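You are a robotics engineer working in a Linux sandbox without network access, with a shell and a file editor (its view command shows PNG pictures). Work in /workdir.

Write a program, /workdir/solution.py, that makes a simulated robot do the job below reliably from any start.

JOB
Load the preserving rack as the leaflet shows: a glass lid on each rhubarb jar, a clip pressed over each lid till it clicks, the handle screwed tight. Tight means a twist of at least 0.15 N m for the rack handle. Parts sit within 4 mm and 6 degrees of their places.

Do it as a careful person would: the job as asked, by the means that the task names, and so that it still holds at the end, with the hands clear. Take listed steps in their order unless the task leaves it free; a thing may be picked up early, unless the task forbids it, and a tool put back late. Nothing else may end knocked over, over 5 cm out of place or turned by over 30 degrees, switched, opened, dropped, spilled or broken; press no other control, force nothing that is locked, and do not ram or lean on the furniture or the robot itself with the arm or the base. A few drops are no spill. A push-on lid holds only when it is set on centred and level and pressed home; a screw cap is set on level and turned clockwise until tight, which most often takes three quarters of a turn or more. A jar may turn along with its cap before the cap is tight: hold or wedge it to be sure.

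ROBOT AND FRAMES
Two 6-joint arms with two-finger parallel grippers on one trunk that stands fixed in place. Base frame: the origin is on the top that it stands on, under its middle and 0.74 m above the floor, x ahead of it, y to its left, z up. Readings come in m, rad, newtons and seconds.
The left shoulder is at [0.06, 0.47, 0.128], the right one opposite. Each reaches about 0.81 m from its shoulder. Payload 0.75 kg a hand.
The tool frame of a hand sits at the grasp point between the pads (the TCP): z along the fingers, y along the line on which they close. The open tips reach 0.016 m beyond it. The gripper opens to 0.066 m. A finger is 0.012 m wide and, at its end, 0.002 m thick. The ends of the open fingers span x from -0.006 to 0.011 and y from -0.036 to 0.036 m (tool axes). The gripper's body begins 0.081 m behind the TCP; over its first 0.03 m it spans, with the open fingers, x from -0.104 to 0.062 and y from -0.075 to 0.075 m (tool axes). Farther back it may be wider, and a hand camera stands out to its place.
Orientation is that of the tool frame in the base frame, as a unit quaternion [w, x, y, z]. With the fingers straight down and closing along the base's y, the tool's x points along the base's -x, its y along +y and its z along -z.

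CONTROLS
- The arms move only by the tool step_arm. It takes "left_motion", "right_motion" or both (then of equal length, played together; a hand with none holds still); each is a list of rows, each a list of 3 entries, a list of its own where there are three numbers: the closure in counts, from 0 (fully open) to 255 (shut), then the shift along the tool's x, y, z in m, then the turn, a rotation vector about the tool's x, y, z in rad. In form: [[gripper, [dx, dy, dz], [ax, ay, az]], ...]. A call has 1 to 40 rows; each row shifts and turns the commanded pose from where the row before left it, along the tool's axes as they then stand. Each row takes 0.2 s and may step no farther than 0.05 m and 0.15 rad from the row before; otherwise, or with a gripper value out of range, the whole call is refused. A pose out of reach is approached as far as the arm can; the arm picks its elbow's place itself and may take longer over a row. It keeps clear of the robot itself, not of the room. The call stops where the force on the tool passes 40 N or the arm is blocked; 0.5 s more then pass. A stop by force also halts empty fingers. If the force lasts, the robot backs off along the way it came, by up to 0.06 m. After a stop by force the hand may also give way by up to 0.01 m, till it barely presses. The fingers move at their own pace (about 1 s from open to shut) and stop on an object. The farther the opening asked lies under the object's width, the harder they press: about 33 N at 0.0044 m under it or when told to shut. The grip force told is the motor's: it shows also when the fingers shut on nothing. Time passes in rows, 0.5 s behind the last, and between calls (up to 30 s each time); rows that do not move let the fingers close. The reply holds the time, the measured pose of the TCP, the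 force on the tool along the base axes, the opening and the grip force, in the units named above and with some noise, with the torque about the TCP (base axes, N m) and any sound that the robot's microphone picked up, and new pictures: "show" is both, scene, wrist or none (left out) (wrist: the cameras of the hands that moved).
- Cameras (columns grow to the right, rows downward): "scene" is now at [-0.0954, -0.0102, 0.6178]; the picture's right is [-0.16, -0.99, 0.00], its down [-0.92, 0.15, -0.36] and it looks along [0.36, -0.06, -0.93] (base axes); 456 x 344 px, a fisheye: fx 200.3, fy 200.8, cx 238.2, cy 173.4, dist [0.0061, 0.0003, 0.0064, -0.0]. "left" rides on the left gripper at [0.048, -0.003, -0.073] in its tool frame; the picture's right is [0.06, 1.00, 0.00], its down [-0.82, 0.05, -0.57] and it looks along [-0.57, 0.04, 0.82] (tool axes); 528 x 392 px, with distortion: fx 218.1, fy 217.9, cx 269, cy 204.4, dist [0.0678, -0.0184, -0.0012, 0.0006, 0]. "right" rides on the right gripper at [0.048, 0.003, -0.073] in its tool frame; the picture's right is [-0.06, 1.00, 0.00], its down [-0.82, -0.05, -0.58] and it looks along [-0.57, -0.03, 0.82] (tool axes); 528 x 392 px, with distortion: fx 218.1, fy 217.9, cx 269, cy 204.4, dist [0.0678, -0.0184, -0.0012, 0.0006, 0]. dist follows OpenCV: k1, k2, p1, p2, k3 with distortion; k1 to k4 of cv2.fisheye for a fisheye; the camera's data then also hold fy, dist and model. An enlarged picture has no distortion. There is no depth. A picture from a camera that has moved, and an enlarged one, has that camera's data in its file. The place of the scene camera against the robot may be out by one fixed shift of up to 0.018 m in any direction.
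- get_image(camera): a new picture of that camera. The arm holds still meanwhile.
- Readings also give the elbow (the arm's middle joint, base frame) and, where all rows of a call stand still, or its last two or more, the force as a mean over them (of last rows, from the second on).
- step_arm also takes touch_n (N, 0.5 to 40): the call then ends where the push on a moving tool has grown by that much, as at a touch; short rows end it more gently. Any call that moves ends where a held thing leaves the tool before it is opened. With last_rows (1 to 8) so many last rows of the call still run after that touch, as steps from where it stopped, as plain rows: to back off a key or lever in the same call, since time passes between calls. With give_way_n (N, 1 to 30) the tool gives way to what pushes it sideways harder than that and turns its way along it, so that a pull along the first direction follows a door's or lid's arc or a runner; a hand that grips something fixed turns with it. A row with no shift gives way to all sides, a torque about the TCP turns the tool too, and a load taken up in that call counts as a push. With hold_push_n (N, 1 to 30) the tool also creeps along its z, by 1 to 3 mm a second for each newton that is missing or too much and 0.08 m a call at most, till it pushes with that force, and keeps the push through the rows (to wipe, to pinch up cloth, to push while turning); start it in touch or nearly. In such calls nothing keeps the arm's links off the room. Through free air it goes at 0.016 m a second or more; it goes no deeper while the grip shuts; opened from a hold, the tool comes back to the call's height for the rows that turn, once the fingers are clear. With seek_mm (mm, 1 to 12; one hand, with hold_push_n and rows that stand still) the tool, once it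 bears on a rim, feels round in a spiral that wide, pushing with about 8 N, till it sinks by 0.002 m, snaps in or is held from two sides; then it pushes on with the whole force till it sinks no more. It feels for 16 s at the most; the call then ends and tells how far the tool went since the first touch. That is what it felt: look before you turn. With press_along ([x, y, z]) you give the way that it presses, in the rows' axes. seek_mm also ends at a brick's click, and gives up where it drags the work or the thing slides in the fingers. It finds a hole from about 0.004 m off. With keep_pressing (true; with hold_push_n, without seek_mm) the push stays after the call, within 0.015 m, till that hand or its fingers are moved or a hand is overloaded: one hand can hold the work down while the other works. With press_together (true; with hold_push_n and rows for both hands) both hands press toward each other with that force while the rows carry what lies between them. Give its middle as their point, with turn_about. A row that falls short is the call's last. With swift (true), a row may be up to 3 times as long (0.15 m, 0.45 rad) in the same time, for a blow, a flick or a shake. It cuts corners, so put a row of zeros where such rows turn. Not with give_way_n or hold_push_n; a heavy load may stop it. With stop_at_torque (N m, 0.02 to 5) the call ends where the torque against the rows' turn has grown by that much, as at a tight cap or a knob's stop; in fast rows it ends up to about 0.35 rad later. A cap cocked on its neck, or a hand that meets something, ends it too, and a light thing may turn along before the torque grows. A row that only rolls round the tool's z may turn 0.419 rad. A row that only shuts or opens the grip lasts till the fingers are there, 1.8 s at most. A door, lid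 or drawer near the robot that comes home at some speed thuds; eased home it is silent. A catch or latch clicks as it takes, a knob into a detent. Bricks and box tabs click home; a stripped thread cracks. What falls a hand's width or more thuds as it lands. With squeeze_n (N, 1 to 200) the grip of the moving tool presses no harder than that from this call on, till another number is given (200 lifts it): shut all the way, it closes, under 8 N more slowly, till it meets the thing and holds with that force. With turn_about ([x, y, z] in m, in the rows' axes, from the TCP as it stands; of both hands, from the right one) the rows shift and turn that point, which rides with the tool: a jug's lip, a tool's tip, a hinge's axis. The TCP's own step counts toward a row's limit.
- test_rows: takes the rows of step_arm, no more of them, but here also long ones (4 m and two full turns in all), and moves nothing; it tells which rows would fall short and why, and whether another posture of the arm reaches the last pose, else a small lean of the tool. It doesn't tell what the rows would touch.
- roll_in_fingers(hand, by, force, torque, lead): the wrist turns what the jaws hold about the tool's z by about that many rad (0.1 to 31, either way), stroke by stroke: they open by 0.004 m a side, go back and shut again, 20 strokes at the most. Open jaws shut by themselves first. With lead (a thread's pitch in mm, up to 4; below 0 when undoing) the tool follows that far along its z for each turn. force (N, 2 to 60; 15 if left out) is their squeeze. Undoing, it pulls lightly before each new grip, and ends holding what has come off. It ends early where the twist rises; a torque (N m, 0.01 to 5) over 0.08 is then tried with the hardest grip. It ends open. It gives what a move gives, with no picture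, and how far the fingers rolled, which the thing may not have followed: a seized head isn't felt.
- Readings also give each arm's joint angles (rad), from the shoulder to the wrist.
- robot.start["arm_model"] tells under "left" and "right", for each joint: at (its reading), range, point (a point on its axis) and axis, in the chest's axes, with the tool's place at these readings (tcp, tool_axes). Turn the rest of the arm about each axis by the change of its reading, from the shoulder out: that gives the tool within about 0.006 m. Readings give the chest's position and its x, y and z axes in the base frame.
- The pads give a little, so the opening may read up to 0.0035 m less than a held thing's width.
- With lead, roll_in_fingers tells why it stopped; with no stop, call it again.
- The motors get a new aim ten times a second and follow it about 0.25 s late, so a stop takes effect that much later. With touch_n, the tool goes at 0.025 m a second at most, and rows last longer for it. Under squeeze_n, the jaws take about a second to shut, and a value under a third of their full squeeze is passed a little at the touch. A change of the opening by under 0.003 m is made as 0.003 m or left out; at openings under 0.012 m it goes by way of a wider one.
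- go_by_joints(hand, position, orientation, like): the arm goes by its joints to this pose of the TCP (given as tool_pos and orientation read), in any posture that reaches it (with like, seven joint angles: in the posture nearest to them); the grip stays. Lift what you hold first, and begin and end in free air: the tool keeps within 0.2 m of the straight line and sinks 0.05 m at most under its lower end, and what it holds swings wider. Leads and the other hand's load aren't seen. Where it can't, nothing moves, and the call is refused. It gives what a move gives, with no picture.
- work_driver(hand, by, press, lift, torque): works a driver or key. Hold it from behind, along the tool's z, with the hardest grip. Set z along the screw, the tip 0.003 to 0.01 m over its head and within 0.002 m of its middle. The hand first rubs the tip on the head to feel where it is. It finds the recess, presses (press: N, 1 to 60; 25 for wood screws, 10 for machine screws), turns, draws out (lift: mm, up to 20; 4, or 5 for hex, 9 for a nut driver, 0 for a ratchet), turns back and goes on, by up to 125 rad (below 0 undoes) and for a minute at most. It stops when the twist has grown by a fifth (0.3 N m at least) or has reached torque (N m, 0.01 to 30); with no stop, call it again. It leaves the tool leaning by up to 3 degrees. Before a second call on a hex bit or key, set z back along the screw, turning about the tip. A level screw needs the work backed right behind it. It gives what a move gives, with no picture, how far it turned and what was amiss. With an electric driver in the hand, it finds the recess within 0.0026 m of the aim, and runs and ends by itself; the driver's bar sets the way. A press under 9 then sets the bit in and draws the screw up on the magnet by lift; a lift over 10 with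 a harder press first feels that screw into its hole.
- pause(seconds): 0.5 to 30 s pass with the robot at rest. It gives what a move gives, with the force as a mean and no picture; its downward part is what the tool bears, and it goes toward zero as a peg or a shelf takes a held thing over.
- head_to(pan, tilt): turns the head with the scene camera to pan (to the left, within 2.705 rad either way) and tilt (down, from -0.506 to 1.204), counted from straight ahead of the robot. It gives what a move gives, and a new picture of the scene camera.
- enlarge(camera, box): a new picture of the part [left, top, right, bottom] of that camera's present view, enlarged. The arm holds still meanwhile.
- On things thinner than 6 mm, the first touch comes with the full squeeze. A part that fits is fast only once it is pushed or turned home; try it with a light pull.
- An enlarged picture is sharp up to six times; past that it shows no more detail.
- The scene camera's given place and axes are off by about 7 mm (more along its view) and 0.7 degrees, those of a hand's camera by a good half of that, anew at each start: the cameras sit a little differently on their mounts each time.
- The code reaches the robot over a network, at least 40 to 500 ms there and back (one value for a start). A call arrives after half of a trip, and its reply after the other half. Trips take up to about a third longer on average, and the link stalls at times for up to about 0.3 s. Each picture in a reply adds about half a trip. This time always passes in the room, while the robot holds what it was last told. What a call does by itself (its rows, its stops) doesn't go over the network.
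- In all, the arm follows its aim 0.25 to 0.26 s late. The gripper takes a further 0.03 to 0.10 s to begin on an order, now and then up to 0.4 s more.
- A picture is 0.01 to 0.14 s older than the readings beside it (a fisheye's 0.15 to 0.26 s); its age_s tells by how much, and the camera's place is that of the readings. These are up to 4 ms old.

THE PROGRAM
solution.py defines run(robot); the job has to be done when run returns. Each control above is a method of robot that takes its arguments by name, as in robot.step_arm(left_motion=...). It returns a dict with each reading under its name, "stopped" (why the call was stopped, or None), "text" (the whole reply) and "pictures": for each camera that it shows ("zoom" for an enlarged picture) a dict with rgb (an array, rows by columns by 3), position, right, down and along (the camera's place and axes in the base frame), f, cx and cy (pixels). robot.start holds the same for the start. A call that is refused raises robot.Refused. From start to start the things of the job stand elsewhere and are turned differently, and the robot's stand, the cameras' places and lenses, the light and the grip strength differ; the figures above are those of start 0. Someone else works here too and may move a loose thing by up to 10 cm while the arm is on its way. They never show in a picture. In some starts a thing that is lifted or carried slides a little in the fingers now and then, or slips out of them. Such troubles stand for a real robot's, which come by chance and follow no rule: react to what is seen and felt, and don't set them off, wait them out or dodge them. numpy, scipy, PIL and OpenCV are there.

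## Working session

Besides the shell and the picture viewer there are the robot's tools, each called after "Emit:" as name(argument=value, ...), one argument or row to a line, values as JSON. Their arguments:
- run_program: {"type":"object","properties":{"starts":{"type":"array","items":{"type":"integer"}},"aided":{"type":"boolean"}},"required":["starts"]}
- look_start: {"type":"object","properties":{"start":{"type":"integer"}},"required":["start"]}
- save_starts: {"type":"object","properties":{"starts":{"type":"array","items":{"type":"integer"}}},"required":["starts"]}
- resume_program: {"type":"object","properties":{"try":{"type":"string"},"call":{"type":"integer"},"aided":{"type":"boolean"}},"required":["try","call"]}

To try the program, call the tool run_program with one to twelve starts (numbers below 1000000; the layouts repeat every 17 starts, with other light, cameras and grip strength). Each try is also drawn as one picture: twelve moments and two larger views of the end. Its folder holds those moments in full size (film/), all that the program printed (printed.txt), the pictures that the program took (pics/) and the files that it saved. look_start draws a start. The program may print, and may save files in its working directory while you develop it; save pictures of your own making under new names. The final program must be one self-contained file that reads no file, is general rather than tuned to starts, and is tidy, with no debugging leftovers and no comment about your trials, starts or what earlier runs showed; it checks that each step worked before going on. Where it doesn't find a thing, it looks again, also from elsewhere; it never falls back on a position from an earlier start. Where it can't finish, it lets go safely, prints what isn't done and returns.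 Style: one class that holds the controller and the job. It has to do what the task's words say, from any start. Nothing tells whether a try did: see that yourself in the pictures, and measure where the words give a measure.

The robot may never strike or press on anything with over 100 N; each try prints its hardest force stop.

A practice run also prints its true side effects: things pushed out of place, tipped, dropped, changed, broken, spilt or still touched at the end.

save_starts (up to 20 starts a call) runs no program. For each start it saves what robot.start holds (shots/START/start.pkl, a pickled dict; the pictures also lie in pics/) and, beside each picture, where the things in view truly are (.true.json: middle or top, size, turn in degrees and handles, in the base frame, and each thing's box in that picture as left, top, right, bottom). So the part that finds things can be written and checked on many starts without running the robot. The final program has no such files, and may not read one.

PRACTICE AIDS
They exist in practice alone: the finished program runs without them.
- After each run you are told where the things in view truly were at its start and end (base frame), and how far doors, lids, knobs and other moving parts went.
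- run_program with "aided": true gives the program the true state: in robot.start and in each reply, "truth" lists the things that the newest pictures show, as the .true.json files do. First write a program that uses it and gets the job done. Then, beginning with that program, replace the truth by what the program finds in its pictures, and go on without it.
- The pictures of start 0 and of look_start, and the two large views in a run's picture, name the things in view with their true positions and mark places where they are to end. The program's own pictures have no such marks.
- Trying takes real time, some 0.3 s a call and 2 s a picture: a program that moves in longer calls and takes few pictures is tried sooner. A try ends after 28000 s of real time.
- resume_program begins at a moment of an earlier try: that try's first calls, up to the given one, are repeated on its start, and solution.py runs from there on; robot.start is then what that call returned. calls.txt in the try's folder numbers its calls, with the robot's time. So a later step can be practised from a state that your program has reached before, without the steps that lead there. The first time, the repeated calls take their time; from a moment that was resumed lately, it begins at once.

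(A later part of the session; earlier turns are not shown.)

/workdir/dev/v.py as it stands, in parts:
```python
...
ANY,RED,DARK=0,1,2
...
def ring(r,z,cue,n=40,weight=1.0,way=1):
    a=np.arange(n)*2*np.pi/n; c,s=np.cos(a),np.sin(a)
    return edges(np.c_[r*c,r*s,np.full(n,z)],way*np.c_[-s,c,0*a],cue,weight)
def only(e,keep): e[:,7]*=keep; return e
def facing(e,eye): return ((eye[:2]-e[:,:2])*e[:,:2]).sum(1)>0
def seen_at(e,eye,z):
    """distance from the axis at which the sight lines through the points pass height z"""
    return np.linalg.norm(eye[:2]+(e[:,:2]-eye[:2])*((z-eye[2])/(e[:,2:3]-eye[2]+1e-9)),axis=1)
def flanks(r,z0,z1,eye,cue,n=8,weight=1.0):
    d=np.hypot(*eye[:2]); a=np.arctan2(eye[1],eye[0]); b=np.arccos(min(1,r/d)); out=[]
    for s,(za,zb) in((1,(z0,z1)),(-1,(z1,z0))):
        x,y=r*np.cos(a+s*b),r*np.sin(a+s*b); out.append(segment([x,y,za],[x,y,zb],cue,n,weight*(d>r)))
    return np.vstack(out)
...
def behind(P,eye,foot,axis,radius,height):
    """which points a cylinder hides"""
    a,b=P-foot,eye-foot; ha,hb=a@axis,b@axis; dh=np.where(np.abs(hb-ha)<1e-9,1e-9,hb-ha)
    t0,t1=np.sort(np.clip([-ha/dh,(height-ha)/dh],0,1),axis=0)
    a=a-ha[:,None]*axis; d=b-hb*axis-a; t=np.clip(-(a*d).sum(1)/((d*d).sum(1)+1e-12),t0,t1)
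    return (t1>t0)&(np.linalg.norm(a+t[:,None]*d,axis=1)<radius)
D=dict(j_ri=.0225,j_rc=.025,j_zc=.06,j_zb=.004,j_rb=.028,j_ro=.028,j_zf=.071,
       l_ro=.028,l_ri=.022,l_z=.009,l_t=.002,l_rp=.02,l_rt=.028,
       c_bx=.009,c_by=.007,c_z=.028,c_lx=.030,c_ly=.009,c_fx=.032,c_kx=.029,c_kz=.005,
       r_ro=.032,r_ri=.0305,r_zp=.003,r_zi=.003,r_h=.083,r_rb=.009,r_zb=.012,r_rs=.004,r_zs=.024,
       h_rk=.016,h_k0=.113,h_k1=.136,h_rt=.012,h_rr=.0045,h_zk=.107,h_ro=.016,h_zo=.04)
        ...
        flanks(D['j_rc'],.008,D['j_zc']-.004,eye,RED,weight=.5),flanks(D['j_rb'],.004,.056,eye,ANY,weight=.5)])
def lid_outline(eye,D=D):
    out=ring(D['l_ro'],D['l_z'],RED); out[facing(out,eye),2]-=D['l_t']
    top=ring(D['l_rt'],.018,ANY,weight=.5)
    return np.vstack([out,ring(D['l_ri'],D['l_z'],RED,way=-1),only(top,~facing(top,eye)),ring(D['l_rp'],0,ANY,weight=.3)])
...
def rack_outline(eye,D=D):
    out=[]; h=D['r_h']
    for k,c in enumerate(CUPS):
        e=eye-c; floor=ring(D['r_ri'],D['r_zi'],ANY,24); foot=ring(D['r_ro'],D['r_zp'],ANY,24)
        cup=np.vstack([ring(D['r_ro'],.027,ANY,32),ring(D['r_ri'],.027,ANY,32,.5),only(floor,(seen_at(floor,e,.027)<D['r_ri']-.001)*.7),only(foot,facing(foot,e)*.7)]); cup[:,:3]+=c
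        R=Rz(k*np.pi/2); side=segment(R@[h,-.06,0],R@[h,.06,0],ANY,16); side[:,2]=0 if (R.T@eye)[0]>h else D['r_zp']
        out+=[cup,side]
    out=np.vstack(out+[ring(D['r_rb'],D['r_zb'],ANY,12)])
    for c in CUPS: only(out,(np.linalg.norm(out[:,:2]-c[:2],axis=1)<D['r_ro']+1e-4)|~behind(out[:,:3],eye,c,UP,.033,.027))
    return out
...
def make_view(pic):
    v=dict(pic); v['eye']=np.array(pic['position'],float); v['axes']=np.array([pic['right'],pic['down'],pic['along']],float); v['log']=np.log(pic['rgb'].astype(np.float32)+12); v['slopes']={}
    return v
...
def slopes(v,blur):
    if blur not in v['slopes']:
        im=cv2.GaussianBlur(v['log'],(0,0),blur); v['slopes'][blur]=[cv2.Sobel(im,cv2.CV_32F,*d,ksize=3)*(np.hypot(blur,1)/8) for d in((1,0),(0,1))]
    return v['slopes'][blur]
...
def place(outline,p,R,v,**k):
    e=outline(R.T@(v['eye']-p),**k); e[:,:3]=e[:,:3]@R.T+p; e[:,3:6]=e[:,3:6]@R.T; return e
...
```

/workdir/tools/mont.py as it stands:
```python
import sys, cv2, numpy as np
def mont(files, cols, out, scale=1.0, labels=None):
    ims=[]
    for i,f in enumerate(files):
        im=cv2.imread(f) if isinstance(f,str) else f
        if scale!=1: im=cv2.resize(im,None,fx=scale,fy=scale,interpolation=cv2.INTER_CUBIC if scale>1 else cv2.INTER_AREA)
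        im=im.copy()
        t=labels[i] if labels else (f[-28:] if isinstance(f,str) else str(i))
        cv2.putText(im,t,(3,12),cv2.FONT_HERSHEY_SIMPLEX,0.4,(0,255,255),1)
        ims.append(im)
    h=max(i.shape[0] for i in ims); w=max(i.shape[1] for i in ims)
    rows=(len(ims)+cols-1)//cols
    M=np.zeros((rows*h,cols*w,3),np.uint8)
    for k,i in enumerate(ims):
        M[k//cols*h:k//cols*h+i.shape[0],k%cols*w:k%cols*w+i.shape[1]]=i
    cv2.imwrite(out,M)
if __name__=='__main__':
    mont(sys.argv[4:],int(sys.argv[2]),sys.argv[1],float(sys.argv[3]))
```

View /workdir/view/a.png

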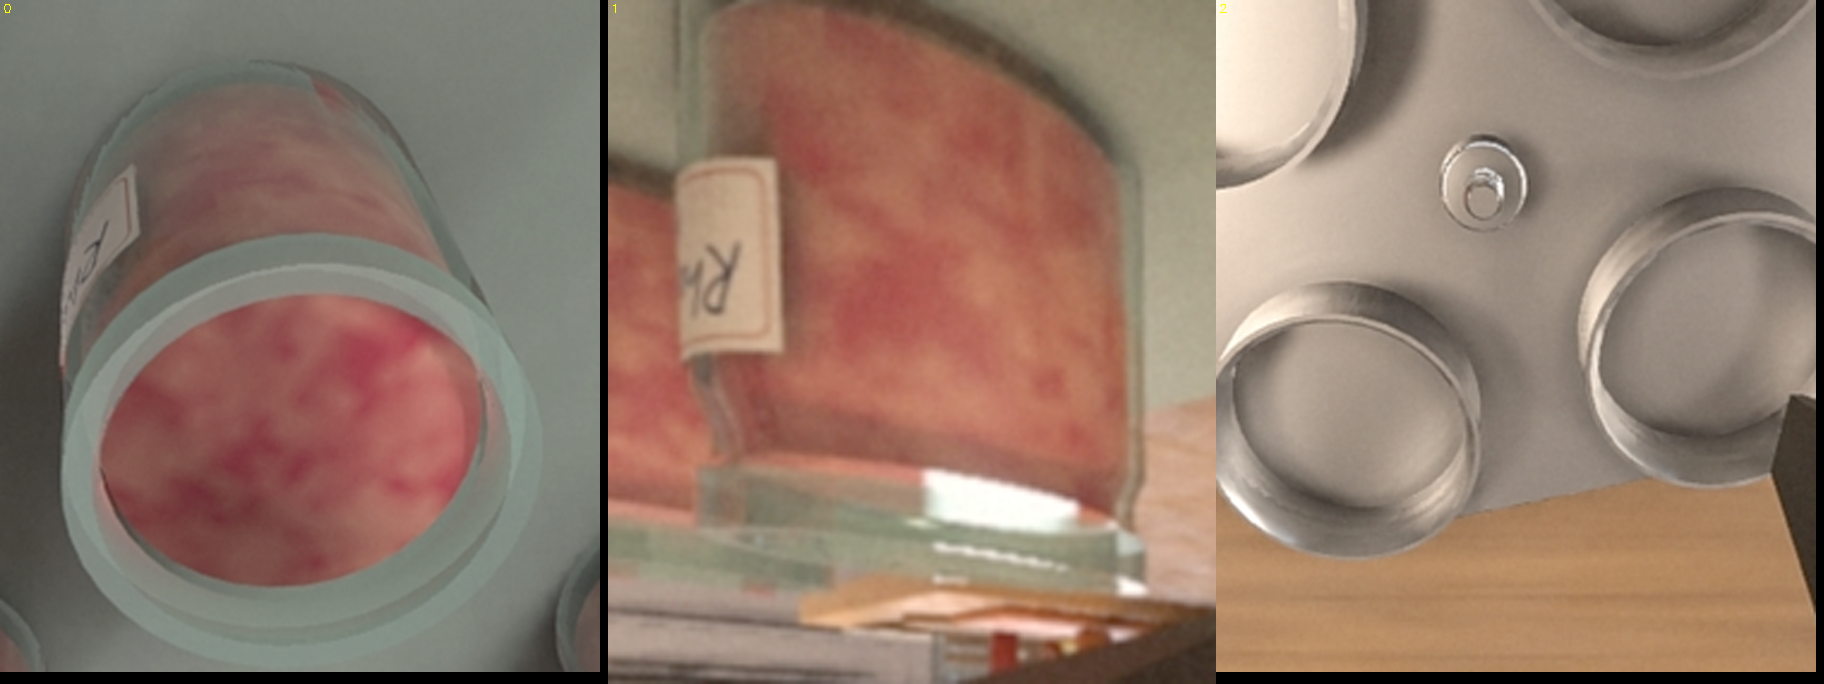

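```bash
cd /workdir && python3 - <<'E'
s=open('dev/v.py').read()
a=s.index('D=dict('); b=s.index('def lid_outline')
s=s[:a]+'''D=dict(j_ri=.024,j_rc=.0238,j_zc=.0633,j_zb=.0043,j_rb=.0276,j_ro=.028,j_zl=.067,j_rs=.0245,
       l_ro=.028,l_ri=.0226,l_z=.0085,l_t=.0024,l_rp=.0209,l_rt=.0275,
       c_bx=.0097,c_by=.0067,c_z=.0272,c_lx=.0295,c_ly=.0092,c_fx=.032,c_kx=.029,c_kz=.005,
       r_ro=.032,r_ri=.0305,r_zp=.005,r_rf=.028,r_h=.0834,r_rb=.0094,r_zb=.0149,r_rs=.004,r_zs=.024,
       h_rk=.016,h_k0=.112,h_k1=.136,h_rt=.012,h_rr=.0045,h_zk=.107,h_ro=.015,h_zo=.04)
def jar_outline(eye,D=D):
    mouth=ring(D['j_ri'],.075,RED); mouth[seen_at(mouth,eye,D['j_zc'])>D['j_rc'],6:]=ANY,.5
    top=ring(D['j_ro'],.075,ANY); collar=ring(D['j_ro'],D['j_zl'],ANY)
    fruit=ring(D['j_rc'],D['j_zc'],RED); floor=ring(D['j_rs'],D['j_zb'],RED); foot=ring(D['j_rb'],0.001,ANY,weight=.5)
    return np.vstack([only(top,1-.6*facing(top,eye)),only(collar,facing(collar,eye)),mouth,only(fruit,seen_at(fruit,eye,.075)<D['j_ri']),only(floor,facing(floor,eye)*.5),only(foot,facing(foot,eye)),
        flanks(D['j_rs'],.008,.052,eye,RED,weight=.5),flanks(D['j_rb'],.004,.052,eye,ANY,weight=.5)])
'''+s[b:]
s=s.replace("floor=ring(D['r_ri'],D['r_zi'],ANY,24)","floor=ring(D['r_rf'],D['r_zp'],ANY,24)")
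s=s.replace("cup=np.vstack([ring(D['r_ro'],.027,ANY,32),ring(D['r_ri'],.027,ANY,32,.5),only(floor,(seen_at(floor,e,.027)<D['r_ri']-.001)*.7),only(foot,facing(foot,e)*.7)])","outer=ring(D['r_ro'],.027,ANY,32); inner=ring(D['r_ri'],.027,ANY,32); cup=np.vstack([only(outer,~facing(outer,e)),only(inner,facing(inner,e)),only(floor,(seen_at(floor,e,.027)<D['r_ri']-.001)*.4),only(foot,facing(foot,e)*.4)])")
open('dev/v.py','w').write(s)
E
(python3 /tmp/f4.py jar; python3 /tmp/f4.py handle) & python3 /tmp/f4.py rack; wait; python3 tools/mont.py view/a.png 3 0.6 runs/011_start3/f_027_left.png runs/011_start3/f_040_left.png runs/011_start3/f_108_zoom.png runs/011_start3/f_145_right.png runs/011_start28/f_0{2,3}?_left.png
```

```text
rack 0.44 {'r_ro': 0.0313, 'r_ri': 0.0315, 'r_zp': 0.0064, 'r_rf': 0.0293, 'r_h': 0.0834, 'r_rb': 0.0087, 'r_zb': 0.0163}
jar 0.5 {'j_ri': 0.0241, 'j_rc': 0.0236, 'j_zc': 0.0641, 'j_zb': 0.0059, 'j_rb': 0.0276, 'j_ro': 0.028, 'j_zl': 0.0669, 'j_rs': 0.0251}Traceback (most recent call last):
  File "/tmp/f4.py", line 11, in <module>
    else: x0=np.zeros(6); x0[:3]=-coarse(v,world(v['T'],v,x0,D,v['kinds']))
                                           ~~~~~^^^^^^^^^^^^^^^^^^^^^^^^^^
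  File "/tmp/f3.py", line 24, in world
    return np.vstack(out)
           ~~~~~~~~~^^^^^
    return _nx.concatenate(arrs, 0, dtype=dtype, casting=casting)
           ~~~~~~~~~~~~~~~^^^^^^^^^^^^^^^^^^^^^^^^^^^^^^^^^^^^^^^
ValueError: need at least one array to concatenate
```

View /workdir/view/a.png

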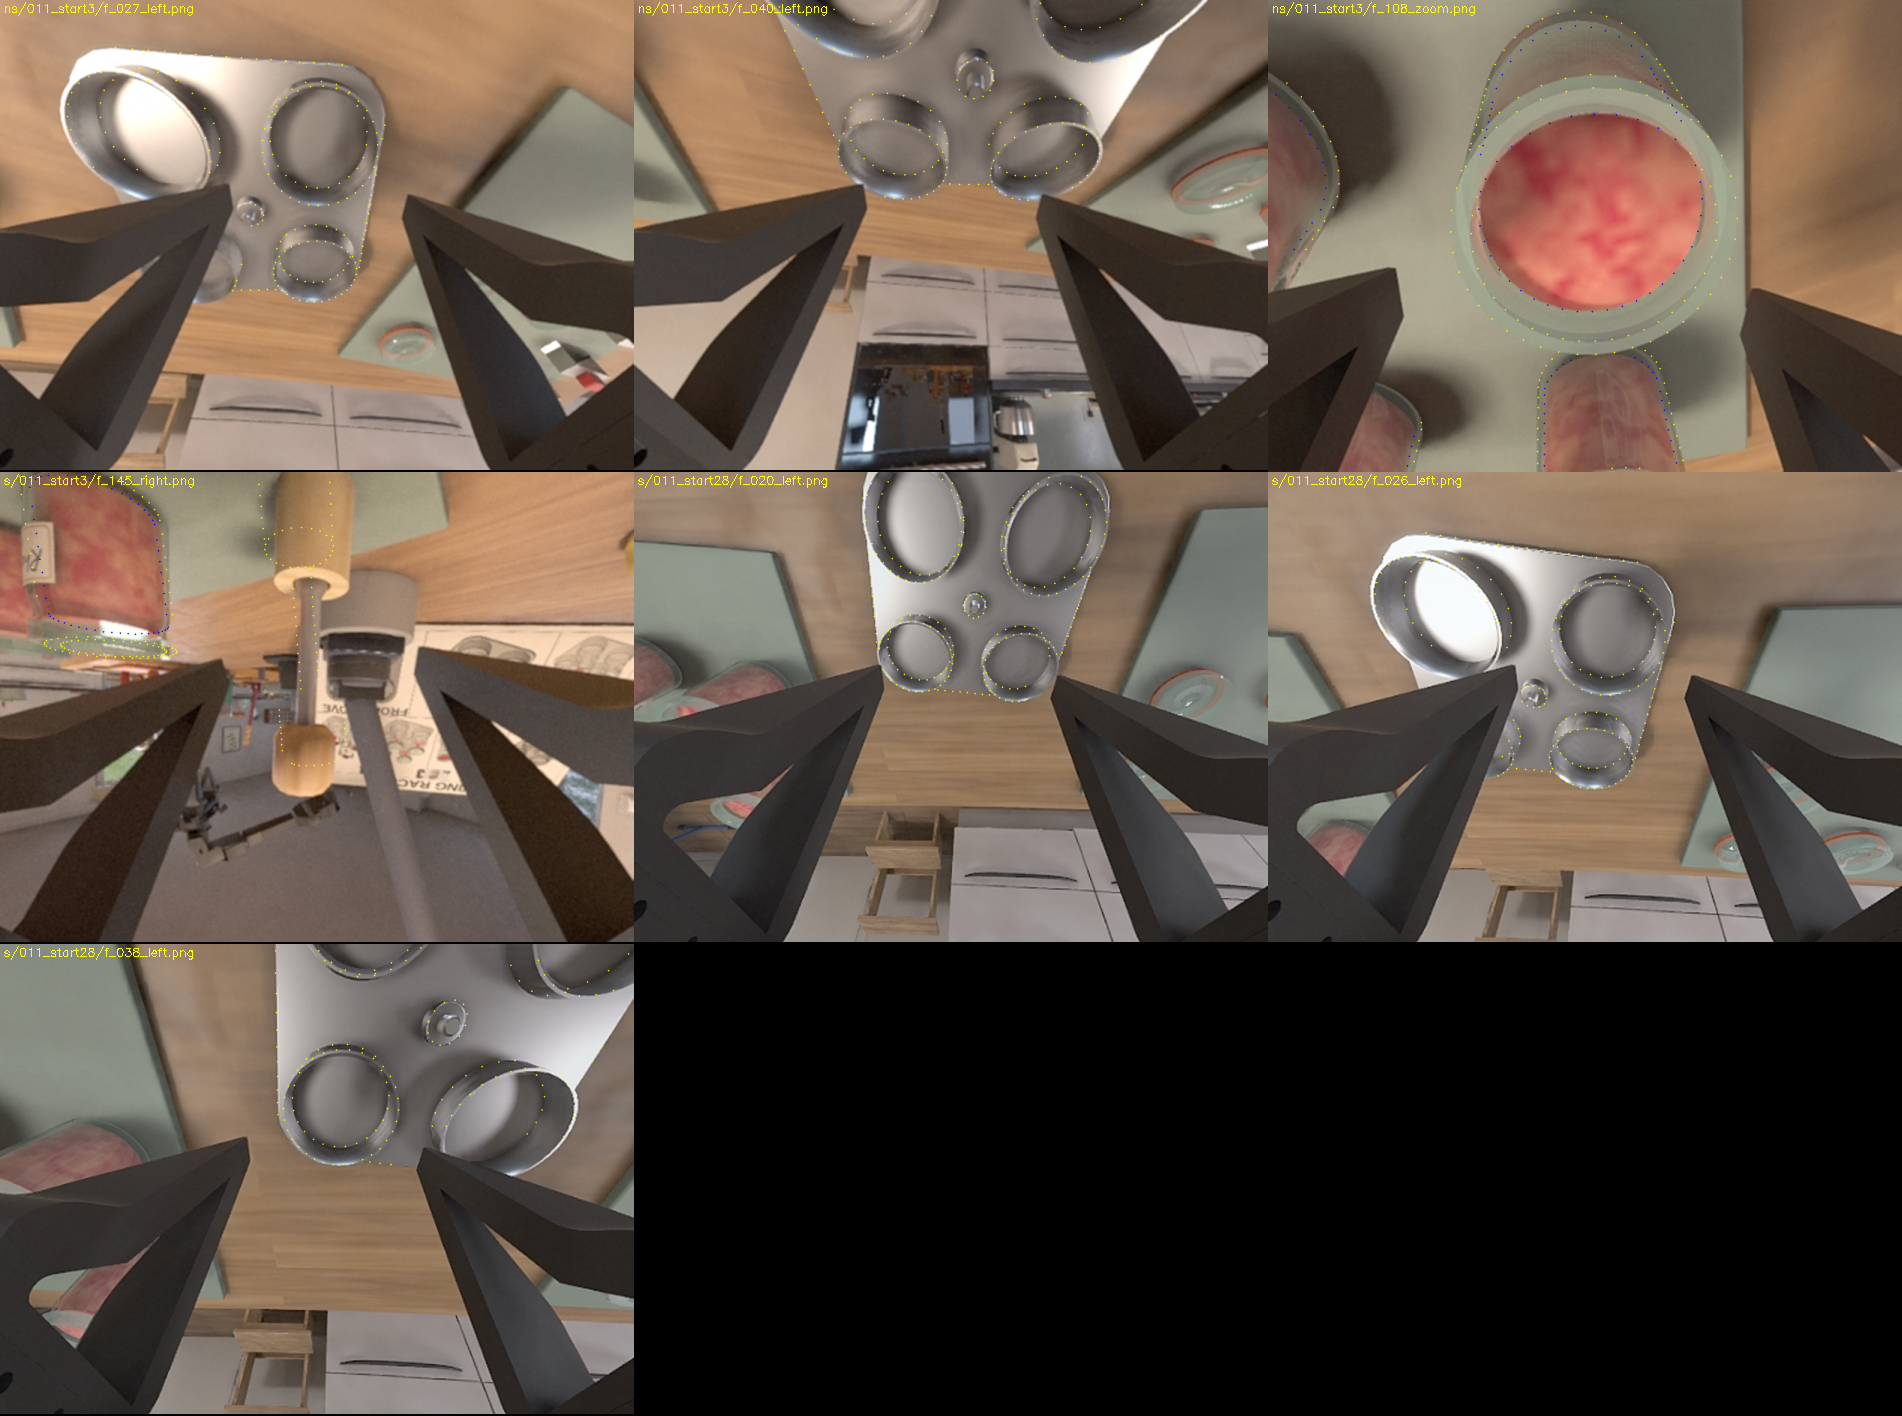

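```bash
mkdir -p /workdir/src && cd /workdir/src && cat > a_geometry.py <<'E'
"""Loads the preserving rack: four jars, a glass lid and a spring clip on each, and the screwed handle.

Parts are found by fitting edge models to the pictures.  The arms are soft and their readings are
skewed, so every grasp and every placing is steered by the hand's own camera.
"""
from types import SimpleNamespace

import cv2
import numpy as np
from scipy.spatial.transform import Rotation

UP = np.array([0.0, 0.0, 1.0])
FLAT = np.array([1.0, 1.0, 0.0])
OPEN, SHUT = 0, 255
FULL_OPENING = 0.066


# ---------------------------------------------------------------- geometry

def unit(v):
    return v / (np.linalg.norm(v, axis=-1, keepdims=True) + 1e-12)


def norm(v):
    return np.linalg.norm(v, axis=-1)


def turn(vector):
    return Rotation.from_rotvec(vector).as_matrix()


def turn_of(matrix):
    return Rotation.from_matrix(matrix).as_rotvec()


def about_y(angle):
    c, s = np.cos(angle), np.sin(angle)
    return np.array([[c, 0, s], [0, 1, 0], [-s, 0, c]])


def about_z(angle):
    c, s = np.cos(angle), np.sin(angle)
    return np.array([[c, -s, 0], [s, c, 0], [0, 0, 1]])


def wrap(angle, period=2 * np.pi):
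    return (angle + period / 2) % period - period / 2


def yaw_of(R):
    return np.arctan2(R[1, 0] - R[0, 1], R[0, 0] + R[1, 1])


def tilt_of(R):
    return np.arccos(np.clip(R[2, 2], -1, 1))


def hand_axes(heading, lean=0.0):
    """Fingers down, leaning by `lean` toward `heading`, with the camera on the side behind."""
    return about_z(heading) @ about_y(np.pi - lean)


def between(start, end, step, angle_step):
    """Poses from just after `start` up to `end`, no farther apart than the given steps."""
    (p0, R0), (p1, R1) = start, end
    spin = turn_of(R0.T @ R1)
    count = max(1, int(np.ceil(max(norm(p1 - p0) / step, norm(spin) / angle_step))))
    return [(p0 + (p1 - p0) * i / count, R0 @ turn(spin * i / count)) for i in range(1, count + 1)]


# ---------------------------------------------------------------- the arms

SHOULDER = {"left": np.array([0.06, 0.47, 0.128]), "right": np.array([0.06, -0.47, 0.128])}
UPPER_ARM, FOREARM, HAND = np.array([0.05955, 0.0, 0.3]), 0.3, 0.1997
WRIST_REACH = 0.583
JOINT_RANGE = np.array([[-3.0, -1.75, 0.1, -2.95, -1.7, -2.95], [3.0, 1.18, 2.75, 2.95, 2.05, 2.95]])


def bearing(hand, p):
    return np.arctan2(p[1] - SHOULDER[hand][1], p[0] - SHOULDER[hand][0])


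def chain(hand, q):
    """Place and axis of each joint, and the pose of the tool."""
    R = about_z(q[0])
    axes = [UP, R[:, 1], R[:, 1]]
    R = R @ about_y(q[1])
    elbow = SHOULDER[hand] + R @ UPPER_ARM
    R = R @ about_y(q[2])
    wrist = elbow + R[:, 2] * FOREARM
    R = R @ about_z(q[3])
    axes += [R[:, 2], R[:, 1]]
    R = R @ about_y(q[4]) @ about_z(q[5])
    places = [SHOULDER[hand], SHOULDER[hand], elbow, wrist, wrist, wrist]
    return np.array(places), np.array(axes + [R[:, 2]]), (wrist + R[:, 2] * HAND, R)


def joints_for(hand, p, R, near=None):
    wrist = p - R[:, 2] * HAND - SHOULDER[hand]
    upper, kink = norm(UPPER_ARM), np.arctan2(UPPER_ARM[0], UPPER_ARM[2])
    bend = np.arccos(np.clip((wrist @ wrist - upper ** 2 - FOREARM ** 2) / (2 * upper * FOREARM), -1, 0.99))
    rise = np.arctan2(norm(wrist[:2]), wrist[2]) - np.arctan2(FOREARM * np.sin(bend), upper + FOREARM * np.cos(bend))
    waist = np.arctan2(wrist[1], wrist[0])
    M = (about_z(waist) @ about_y(rise + bend)).T @ R
    q = np.array([waist, rise - kink, bend + kink, np.arctan2(M[1, 2], M[0, 2]),
                  np.arccos(np.clip(M[2, 2], -1, 1)), np.arctan2(M[2, 1], -M[2, 0])])
    if near is None:
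        return q
    flipped = q * [1, 1, 1, 1, -1, 1] + [0, 0, 0, np.pi, 0, np.pi]
    return min((near + wrap(option - near) for option in (q, flipped)), key=lambda option: np.abs(option - near).sum())


def in_reach(hand, p, R):
    q = joints_for(hand, p, R)
    return (norm(p - R[:, 2] * HAND - SHOULDER[hand]) < WRIST_REACH and q[4] > 0.2
            and np.all(q > JOINT_RANGE[0]) and np.all(q < JOINT_RANGE[1]))


def joint_lag(hand, q):
    """How far each soft joint sags under the arm's weight, and how far friction makes it trail."""
    places, axes, (tool, _) = chain(hand, q)

    def lever(point, joint):
        return axes[joint] @ np.cross(UP, point - places[joint])

    elbow, wrist = places[2], places[3]
    shoulder_load = (0.9 * lever(elbow, 1) + lever(wrist, 1) + 0.5 * lever(tool, 1)) / 2.4
    elbow_load = (lever(wrist, 2) + 0.5 * lever(tool, 2)) / 1.5
    sag = -np.array([0, 60 * shoulder_load, 22 * elbow_load, 40 * lever(tool, 3), 30 * lever(tool, 4), 0])
    play = np.array([2.5, 8 + 31 * abs(shoulder_load), 7, 2, 3.5, 2.5])
    return sag / 1000, play / 1000


def gripper_points(opening):
    """Points on the outside of the gripper, in tool axes."""
    points = []
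    for side in (-1, 1):
        for back in np.linspace(0, 0.09, 7):
            y = side * (opening / 2 + 0.002 + 0.4 * back)
            points += [[0.008 + 0.2 * back, y, 0.016 - back], [-0.004 - 0.35 * back, y, 0.016 - back]]
        points.append([0.062, side * 0.018, -0.066])
    points += [[x, y, z] for x in (-0.104, -0.05, 0.0, 0.062) for y in np.linspace(-0.075, 0.075, 5)
               for z in (-0.081, -0.12)]
    return np.array(points)

E
cat > b_vision.py <<'E'

# ---------------------------------------------------------------- edge models
# An edge list has a row for each sample: point, tangent, cue and weight.  RED edges have the
# redder side, DARK edges the darker side, on the tangent's left as the camera sees it.

ANY, RED, DARK = 0, 1, 2
CUE, WEIGHT = 6, 7


def edge_list(points, tangents, cue, weight):
    n = len(points)
    return np.column_stack([points, np.broadcast_to(tangents, (n, 3)), np.full(n, cue), np.full(n, weight)])


def segment(a, b, cue=ANY, n=8, weight=1.0):
    a, b = np.array(a, float), np.array(b, float)
    return edge_list(a + (np.arange(n)[:, None] + 0.5) / n * (b - a), unit(b - a), cue, weight)


def ring(radius, z, cue=ANY, n=40, weight=1.0, way=1):
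    angle = np.arange(n) * 2 * np.pi / n
    c, s = np.cos(angle), np.sin(angle)
    return edge_list(np.c_[radius * c, radius * s, np.full(n, z)], way * np.c_[-s, c, 0 * c], cue, weight)


def flanks(radius, z0, z1, eye, cue=ANY, n=8, weight=1.0):
    """The two straight outlines of an upright cylinder."""
    distance, toward = norm(eye[:2]), np.arctan2(eye[1], eye[0])
    aside = np.arccos(min(1, radius / distance))
    lines = []
    for angle, heights in ((toward + aside, (z0, z1)), (toward - aside, (z1, z0))):
        ends = [[radius * np.cos(angle), radius * np.sin(angle), z] for z in heights]
        lines.append(segment(*ends, cue, n, weight * (distance > radius)))
    return np.vstack(lines)


def block_outline(centre, half, rounding, eye, cue):
    half, eye = half - rounding, eye - centre
    lines = []
    for k in range(3):
        i, j = (k + 1) % 3, (k + 2) % 3
        for si, sj in ((-1, -1), (-1, 1), (1, -1), (1, 1)):
            if (si * eye[i] > half[i]) != (sj * eye[j] > half[j]):
                middle, along = np.zeros(3), np.eye(3)[k]
                middle[i], middle[j] = si * half[i], sj * half[j]
                outward = unit(np.cross(along, eye - middle))
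                way = np.sign(outward @ middle)
                middle += centre + way * outward * rounding
                lines.append(segment(middle - way * along * half[k], middle + way * along * half[k], cue, 8))
    return np.vstack(lines)


def weighted(edges, factor):
    edges[:, WEIGHT] *= factor
    return edges


def near_side(edges, eye):
    return ((eye[:2] - edges[:, :2]) * edges[:, :2]).sum(1) > 0


def near_half(edges, eye):
    return edges[near_side(edges, eye)]


def far_half(edges, eye):
    return edges[~near_side(edges, eye)]


def radius_seen_at(edges, eye, z):
    """How far from the axis the lines of sight through the edges pass the height z."""
    return norm(eye[:2] + (edges[:, :2] - eye[:2]) * (z - eye[2]) / (edges[:, 2:3] - eye[2] + 1e-9))


def behind_box(points, eye, centre, half):
    sight = eye - points + 1e-12
    a, b = (centre - half - points) / sight, (centre + half - points) / sight
    return np.maximum(np.minimum(a, b).max(1), 0) < np.minimum(np.maximum(a, b).min(1), 1)


def behind_cylinder(points, eye, radius, z0, z1):
    sight = eye - points + 1e-12
    t0, t1 = np.sort(np.clip([(z0 - points[:, 2]) / sight[:, 2], (z1 - points[:, 2]) / sight[:, 2]], 0, 1), axis=0)
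    t = np.clip(-(points[:, :2] * sight[:, :2]).sum(1) / (sight[:, :2] ** 2).sum(1), t0, t1)
    return (t1 > t0) & (norm(points[:, :2] + t[:, None] * sight[:, :2]) < radius)


def jar_outline(eye):
    mouth, fruit, top = ring(0.0241, 0.075, RED), ring(0.0236, 0.0641, RED), ring(0.028, 0.075)
    mouth[radius_seen_at(mouth, eye, 0.0641) > 0.0236, CUE:] = ANY, 0.5
    return np.vstack([mouth, fruit[radius_seen_at(fruit, eye, 0.075) < 0.0241],
                      weighted(top, 1 - 0.6 * near_side(top, eye)), near_half(ring(0.028, 0.0669), eye),
                      near_half(ring(0.0251, 0.0059, RED, weight=0.5), eye),
                      near_half(ring(0.0276, 0.001, weight=0.5), eye),
                      flanks(0.0251, 0.008, 0.052, eye, RED, weight=0.5), flanks(0.0276, 0.004, 0.052, eye, weight=0.5)])


def lid_outline(eye):
    rubber = ring(0.028, 0.0085, RED)
    rubber[near_side(rubber, eye), 2] -= 0.0024
    return np.vstack([rubber, ring(0.0226, 0.0085, RED, way=-1), far_half(ring(0.0275, 0.018, weight=0.5), eye)])


CLIP_BLOCK = np.array([0, 0, 0.0336]), np.array([0.0097, 0.0067, 0.0064])


def clip_outline(eye):
    x, y, z = 0.0295, 0.0092, 0.0272
    front = y * np.sign(eye[1])
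    steel = np.vstack([line for side in (-1, 1) for line in (
        segment([-x, side * y, z], [x, side * y, z], n=16), segment([side * x, -y, z], [side * x, y, z], n=6),
        segment([side * x, front, 0.025], [side * x, front, 0.007], n=6, weight=0.5))])
    centre, half = CLIP_BLOCK
    return np.vstack([block_outline(centre, half, 0.0015, eye, RED),
                      steel[~behind_box(steel[:, :3], eye, centre, half + 0.001 * FLAT)]])


CUPS = np.array([[0.045, 0.045, 0], [-0.045, 0.045, 0], [-0.045, -0.045, 0], [0.045, -0.045, 0]])
CUP_FLOOR, CUP_RIM, STUD_TOP = 0.006, 0.027, 0.024


def rack_outline(eye):
    lines = [ring(0.009, 0.0155, n=12)]
    for k, cup in enumerate(CUPS):
        for line in ring(0.0314, CUP_RIM, n=32), near_half(ring(0.0314, CUP_FLOOR, n=24, weight=0.4), eye - cup):
            line[:, :3] += cup
            lines.append(line)
        R = about_z(k * np.pi / 2)
        z = 0 if R[:, 0] @ eye > 0.0834 else CUP_FLOOR
        lines.append(segment(R @ [0.0834, -0.06, z], R @ [0.0834, 0.06, z], n=16))
    edges = np.vstack(lines)
    for cup in CUPS:
        points = edges[:, :3] - cup
        edges = edges[(norm(points[:, :2]) < 0.032) | ~behind_cylinder(points, eye - cup, 0.033, 0, CUP_RIM)]
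    return edges


def handle_outline(eye):
    shaft = np.vstack([flanks(0.0045, 0.03, 0.106, eye, n=16), flanks(0.007, 0.001, 0.016, eye, n=5),
                       near_half(ring(0.007, 0.0, n=16), eye)])
    shaft = shaft[~behind_cylinder(shaft[:, :3], eye, 0.017, 0.11, 0.141)]
    knob = [flanks(0.016, 0.112, 0.136, eye)]
    if eye[2] > 0.15:
        knob += [ring(0.012, 0.141, n=20), near_half(ring(0.016, 0.112, n=24), eye)]
    return np.vstack([shaft] + knob)


def finger_outline(opening):
    lines = []
    for side in (-1, 1):
        front, rear = np.array([0.0075, side * opening / 2, 0.016]), np.array([-0.0025, side * opening / 2, 0.016])
        outer = front + [0, side * 0.002, 0]
        for a, b in ((outer + np.array([0.216, side * 0.397, -1]) * 0.025, outer),
                     (0.9 * front + 0.1 * rear, 0.1 * front + 0.9 * rear),
                     (rear, rear + np.array([-0.353, side * 0.095, -1]) * 0.03)):
            lines.append(segment(*((a, b)[::side]), DARK, 10))
    return np.vstack(lines)


def kind(name, outline, solids, **more):
    """`solids` are upright cylinders (x, y, radius, foot, top) that enclose the part."""
    return SimpleNamespace(name=name, outline=outline, solids=np.array(solids), height=max(s[4] for s in solids), **more)


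# mark: the height that pictures fix best; grip: the height that the pads take; depth: where on the
# pads, beyond the TCP; width: between the pads; lean: the most with which it is put in its place.
JAR = kind("jar", jar_outline, [[0, 0, 0.029, 0, 0.074]], mark=0.072, grip=0.06, depth=0.0, width=0.056, lean=0.72)
LID = kind("lid", lid_outline, [[0, 0, 0.029, 0.004, 0.018]], mark=0.0085, grip=0.0135, depth=0.01, width=0.056, lean=0.62)
CLIP = kind("clip", clip_outline, [[x, 0, 0.012, 0, 0.028] for x in (-0.023, -0.008, 0.008, 0.023)] + [[0, 0, 0.012, 0.027, 0.04]],
            mark=0.03, grip=0.0355, depth=0.01, width=0.019, lean=0.27)
HANDLE = kind("handle", handle_outline, [[0, 0, 0.007, 0, 0.107], [0, 0, 0.017, 0.107, 0.141]],
              mark=0.125, grip=0.124, depth=0.0, width=0.032, lean=0.7)
RACK = kind("rack", rack_outline, [[x, y, 0.033, 0, CUP_RIM] for x, y, _ in CUPS], mark=CUP_RIM)
HOLDER = kind("holder", None, [[0, 0, 0.017, 0, 0.04]])
BOARD = 0.009


def new_part(of_kind, p, yaw=0.0):
    return SimpleNamespace(kind=of_kind, p=np.array(p, float), R=about_z(yaw))


def moved(edges, p, R):
    return np.column_stack([edges[:, :3] @ R.T + p, edges[:, 3:6] @ R.T, edges[:, CUE:]])


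def visible_edges(eye, parts, others):
    """The edges of the parts that none of the others hides from the eye."""
    found = []
    for part in parts:
        edges = moved(part.kind.outline(part.R.T @ (eye - part.p)), part.p, part.R)
        for other in others:
            if other is not part and norm(np.cross(other.p - eye, unit(part.p - eye))) < 0.25:
                points, from_eye = (edges[:, :3] - other.p) @ other.R, (eye - other.p) @ other.R
                for x, y, *cylinder in other.kind.solids:
                    edges[behind_cylinder(points - [x, y, 0], from_eye - [x, y, 0], *cylinder), WEIGHT] = 0
        found.append(edges[edges[:, WEIGHT] > 0])
    return np.vstack(found)


# ---------------------------------------------------------------- pictures

def make_view(picture):
    rgb = np.asarray(picture["rgb"])
    return SimpleNamespace(rgb=rgb, log=np.log(rgb.astype(np.float32) + 12), slopes={},
                           eye=np.array(picture["position"], float),
                           axes=np.array([picture["right"], picture["down"], picture["along"]], float),
                           f=np.array([picture["f"], picture.get("fy", picture["f"])]),
                           centre=np.array([picture["cx"], picture["cy"]]), dist=picture.get("dist"),
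                           fisheye=picture.get("model") == "fisheye", hidden=np.zeros(rgb.shape[:2], np.uint8))


def project(view, points):
    seen = (points - view.eye) @ view.axes.T
    xy, z, k = seen[..., :2], seen[..., 2:], view.dist
    r = norm(xy)[..., None] + 1e-12
    if view.fisheye:
        angle = np.arctan2(r, z)
        xy = xy * angle * np.polyval([*k[::-1], 1], angle ** 2) / r
    else:
        xy = xy / np.maximum(z, 0.2 * r)
        if k is not None:
            r2 = np.minimum((xy ** 2).sum(-1, keepdims=True), 3)
            skewed = np.array([k[3], k[2]])
            xy = xy * (1 + k[0] * r2 + k[1] * r2 ** 2 + 2 * (xy @ skewed)[..., None]) + r2 * skewed
    return xy * view.f + view.centre


def edge_pixels(view, points, tangents):
    """Where edge points lie in the picture, their normals there, and which of them are in sight."""
    pixels = project(view, points)
    along = unit(project(view, points + tangents * 1e-4) - pixels)
    limit = np.array(view.hidden.shape[::-1]) - 3
    index = np.clip(pixels, 0, limit).astype(int)
    sight = np.all((pixels > 2) & (pixels < limit), -1) & (view.hidden[index[..., 1], index[..., 0]] == 0)
    return pixels, along[..., ::-1] * [1, -1], sight


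def edge_response(view, pixels, normals, cue, blur):
    """The contrast across supposed edges, and a score from -1 to 1 for how like an edge they are."""
    if blur not in view.slopes:
        smooth = cv2.GaussianBlur(view.log, (0, 0), blur) * np.float32(np.hypot(blur, 1) / 8)
        view.slopes[blur] = [cv2.Sobel(smooth, cv2.CV_32F, *order) for order in ((1, 0), (0, 1))]
    gx, gy = [cv2.remap(slope, pixels.astype(np.float32), None, cv2.INTER_LINEAR) for slope in view.slopes[blur]]
    nx, ny = normals[..., :1], normals[..., 1:]

    def contrast(slope):
        red, light = slope[..., 0] - slope[..., 1], slope.mean(-1)
        return np.where(cue == ANY, np.hypot(light, red), np.where(cue == RED, 1.5 * red, -light))

    across, along = contrast(gx * nx + gy * ny), np.abs(contrast(gy * nx - gx * ny))
    return across, (across - along * (cue == ANY)) / (np.hypot(across, along) + np.where(cue == DARK, 0.06, 0.02))


def grid(half, step, heights=(0.0,)):
    ticks = np.arange(-round(half / step), round(half / step) + 1) * step
    return np.array([[x, y, z] for x in ticks for y in ticks for z in heights])


def shift_scores(view, edges, shifts, blur=2.0):
    """How well the picture shows the edges under each of the shifts."""
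    scores = []
    for some in np.array_split(shifts, 1 + len(shifts) * len(edges) // 200000):
        pixels, normals, sight = edge_pixels(view, edges[:, :3] + some[:, None], edges[:, 3:6])
        weight = sight * edges[:, WEIGHT]
        score = edge_response(view, pixels, normals, edges[:, CUE], blur)[1]
        scores.append((score * weight).sum(1) / (0.7 * weight.sum(1) + 0.3 * edges[:, WEIGHT].sum()))
    return np.concatenate(scores)


def nearest_edges(view, pixels, normals, cue, reach):
    """The offset along each normal to the likeliest edge in the picture, and how sure that is."""
    offsets = np.arange(-int(2.5 * reach + 2), int(2.5 * reach + 2) + 1.0)
    strength, score = edge_response(view, pixels + offsets[:, None, None] * normals, normals, cue, 1.0)
    peak = (strength[1:-1] > strength[:-2]) & (strength[1:-1] >= strength[2:])
    sure = peak * np.maximum(score[1:-1], 0) ** 2 * np.exp(-0.5 * (offsets[1:-1, None] / reach) ** 2)
    best, each = sure.argmax(0), np.arange(len(pixels))
    a, b, c = strength[best, each], strength[best + 1, each], strength[best + 2, each]
    return offsets[best + 1] + np.clip(0.5 * (a - c) / (a - 2 * b + c - 1e-9), -0.5, 0.5), sure[best, each]


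def track(view, edges, pivot, spread, shift=(0, 0, 0), axes=np.eye(3), reaches=(5, 4, 3, 3, 2, 2, 1.5, 1.5, 1, 1)):
    """Fits the edges to the picture as a rigid body.

    `spread` is the expected size of its shift and of its turn about the pivot, along `axes`.
    Returns the shift, the turn and the share of the edges in sight that were met.
    """
    scale = np.kron(np.eye(2), axes) * spread
    state = np.linalg.solve(scale, np.r_[shift, 0, 0, 0])
    for reach in reaches:
        motion = scale @ state
        spin = turn(motion[3:])
        arms = (edges[:, :3] - pivot) @ spin.T
        points = pivot + motion[:3] + arms
        pixels, normals, sight = edge_pixels(view, points, edges[:, 3:6] @ spin.T)
        push = np.stack([((project(view, points + d * 1e-5) - pixels) * normals).sum(1) * 1e5 for d in np.eye(3)], 1)
        jacobian = np.hstack([push, np.cross(arms, push)]) @ scale
        offsets, sure = nearest_edges(view, pixels, normals, edges[:, CUE], reach)
        weight = sight * edges[:, WEIGHT]
        firm = jacobian.T * (sure * weight / (reach ** 2 + 2))
        state = state + np.linalg.solve(firm @ jacobian + np.eye(6), firm @ offsets - state)
    motion = scale @ state
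    return motion[:3], turn(motion[3:]), (sure * weight).sum() / (weight.sum() + 8)

E
```

```text
(no output)
```

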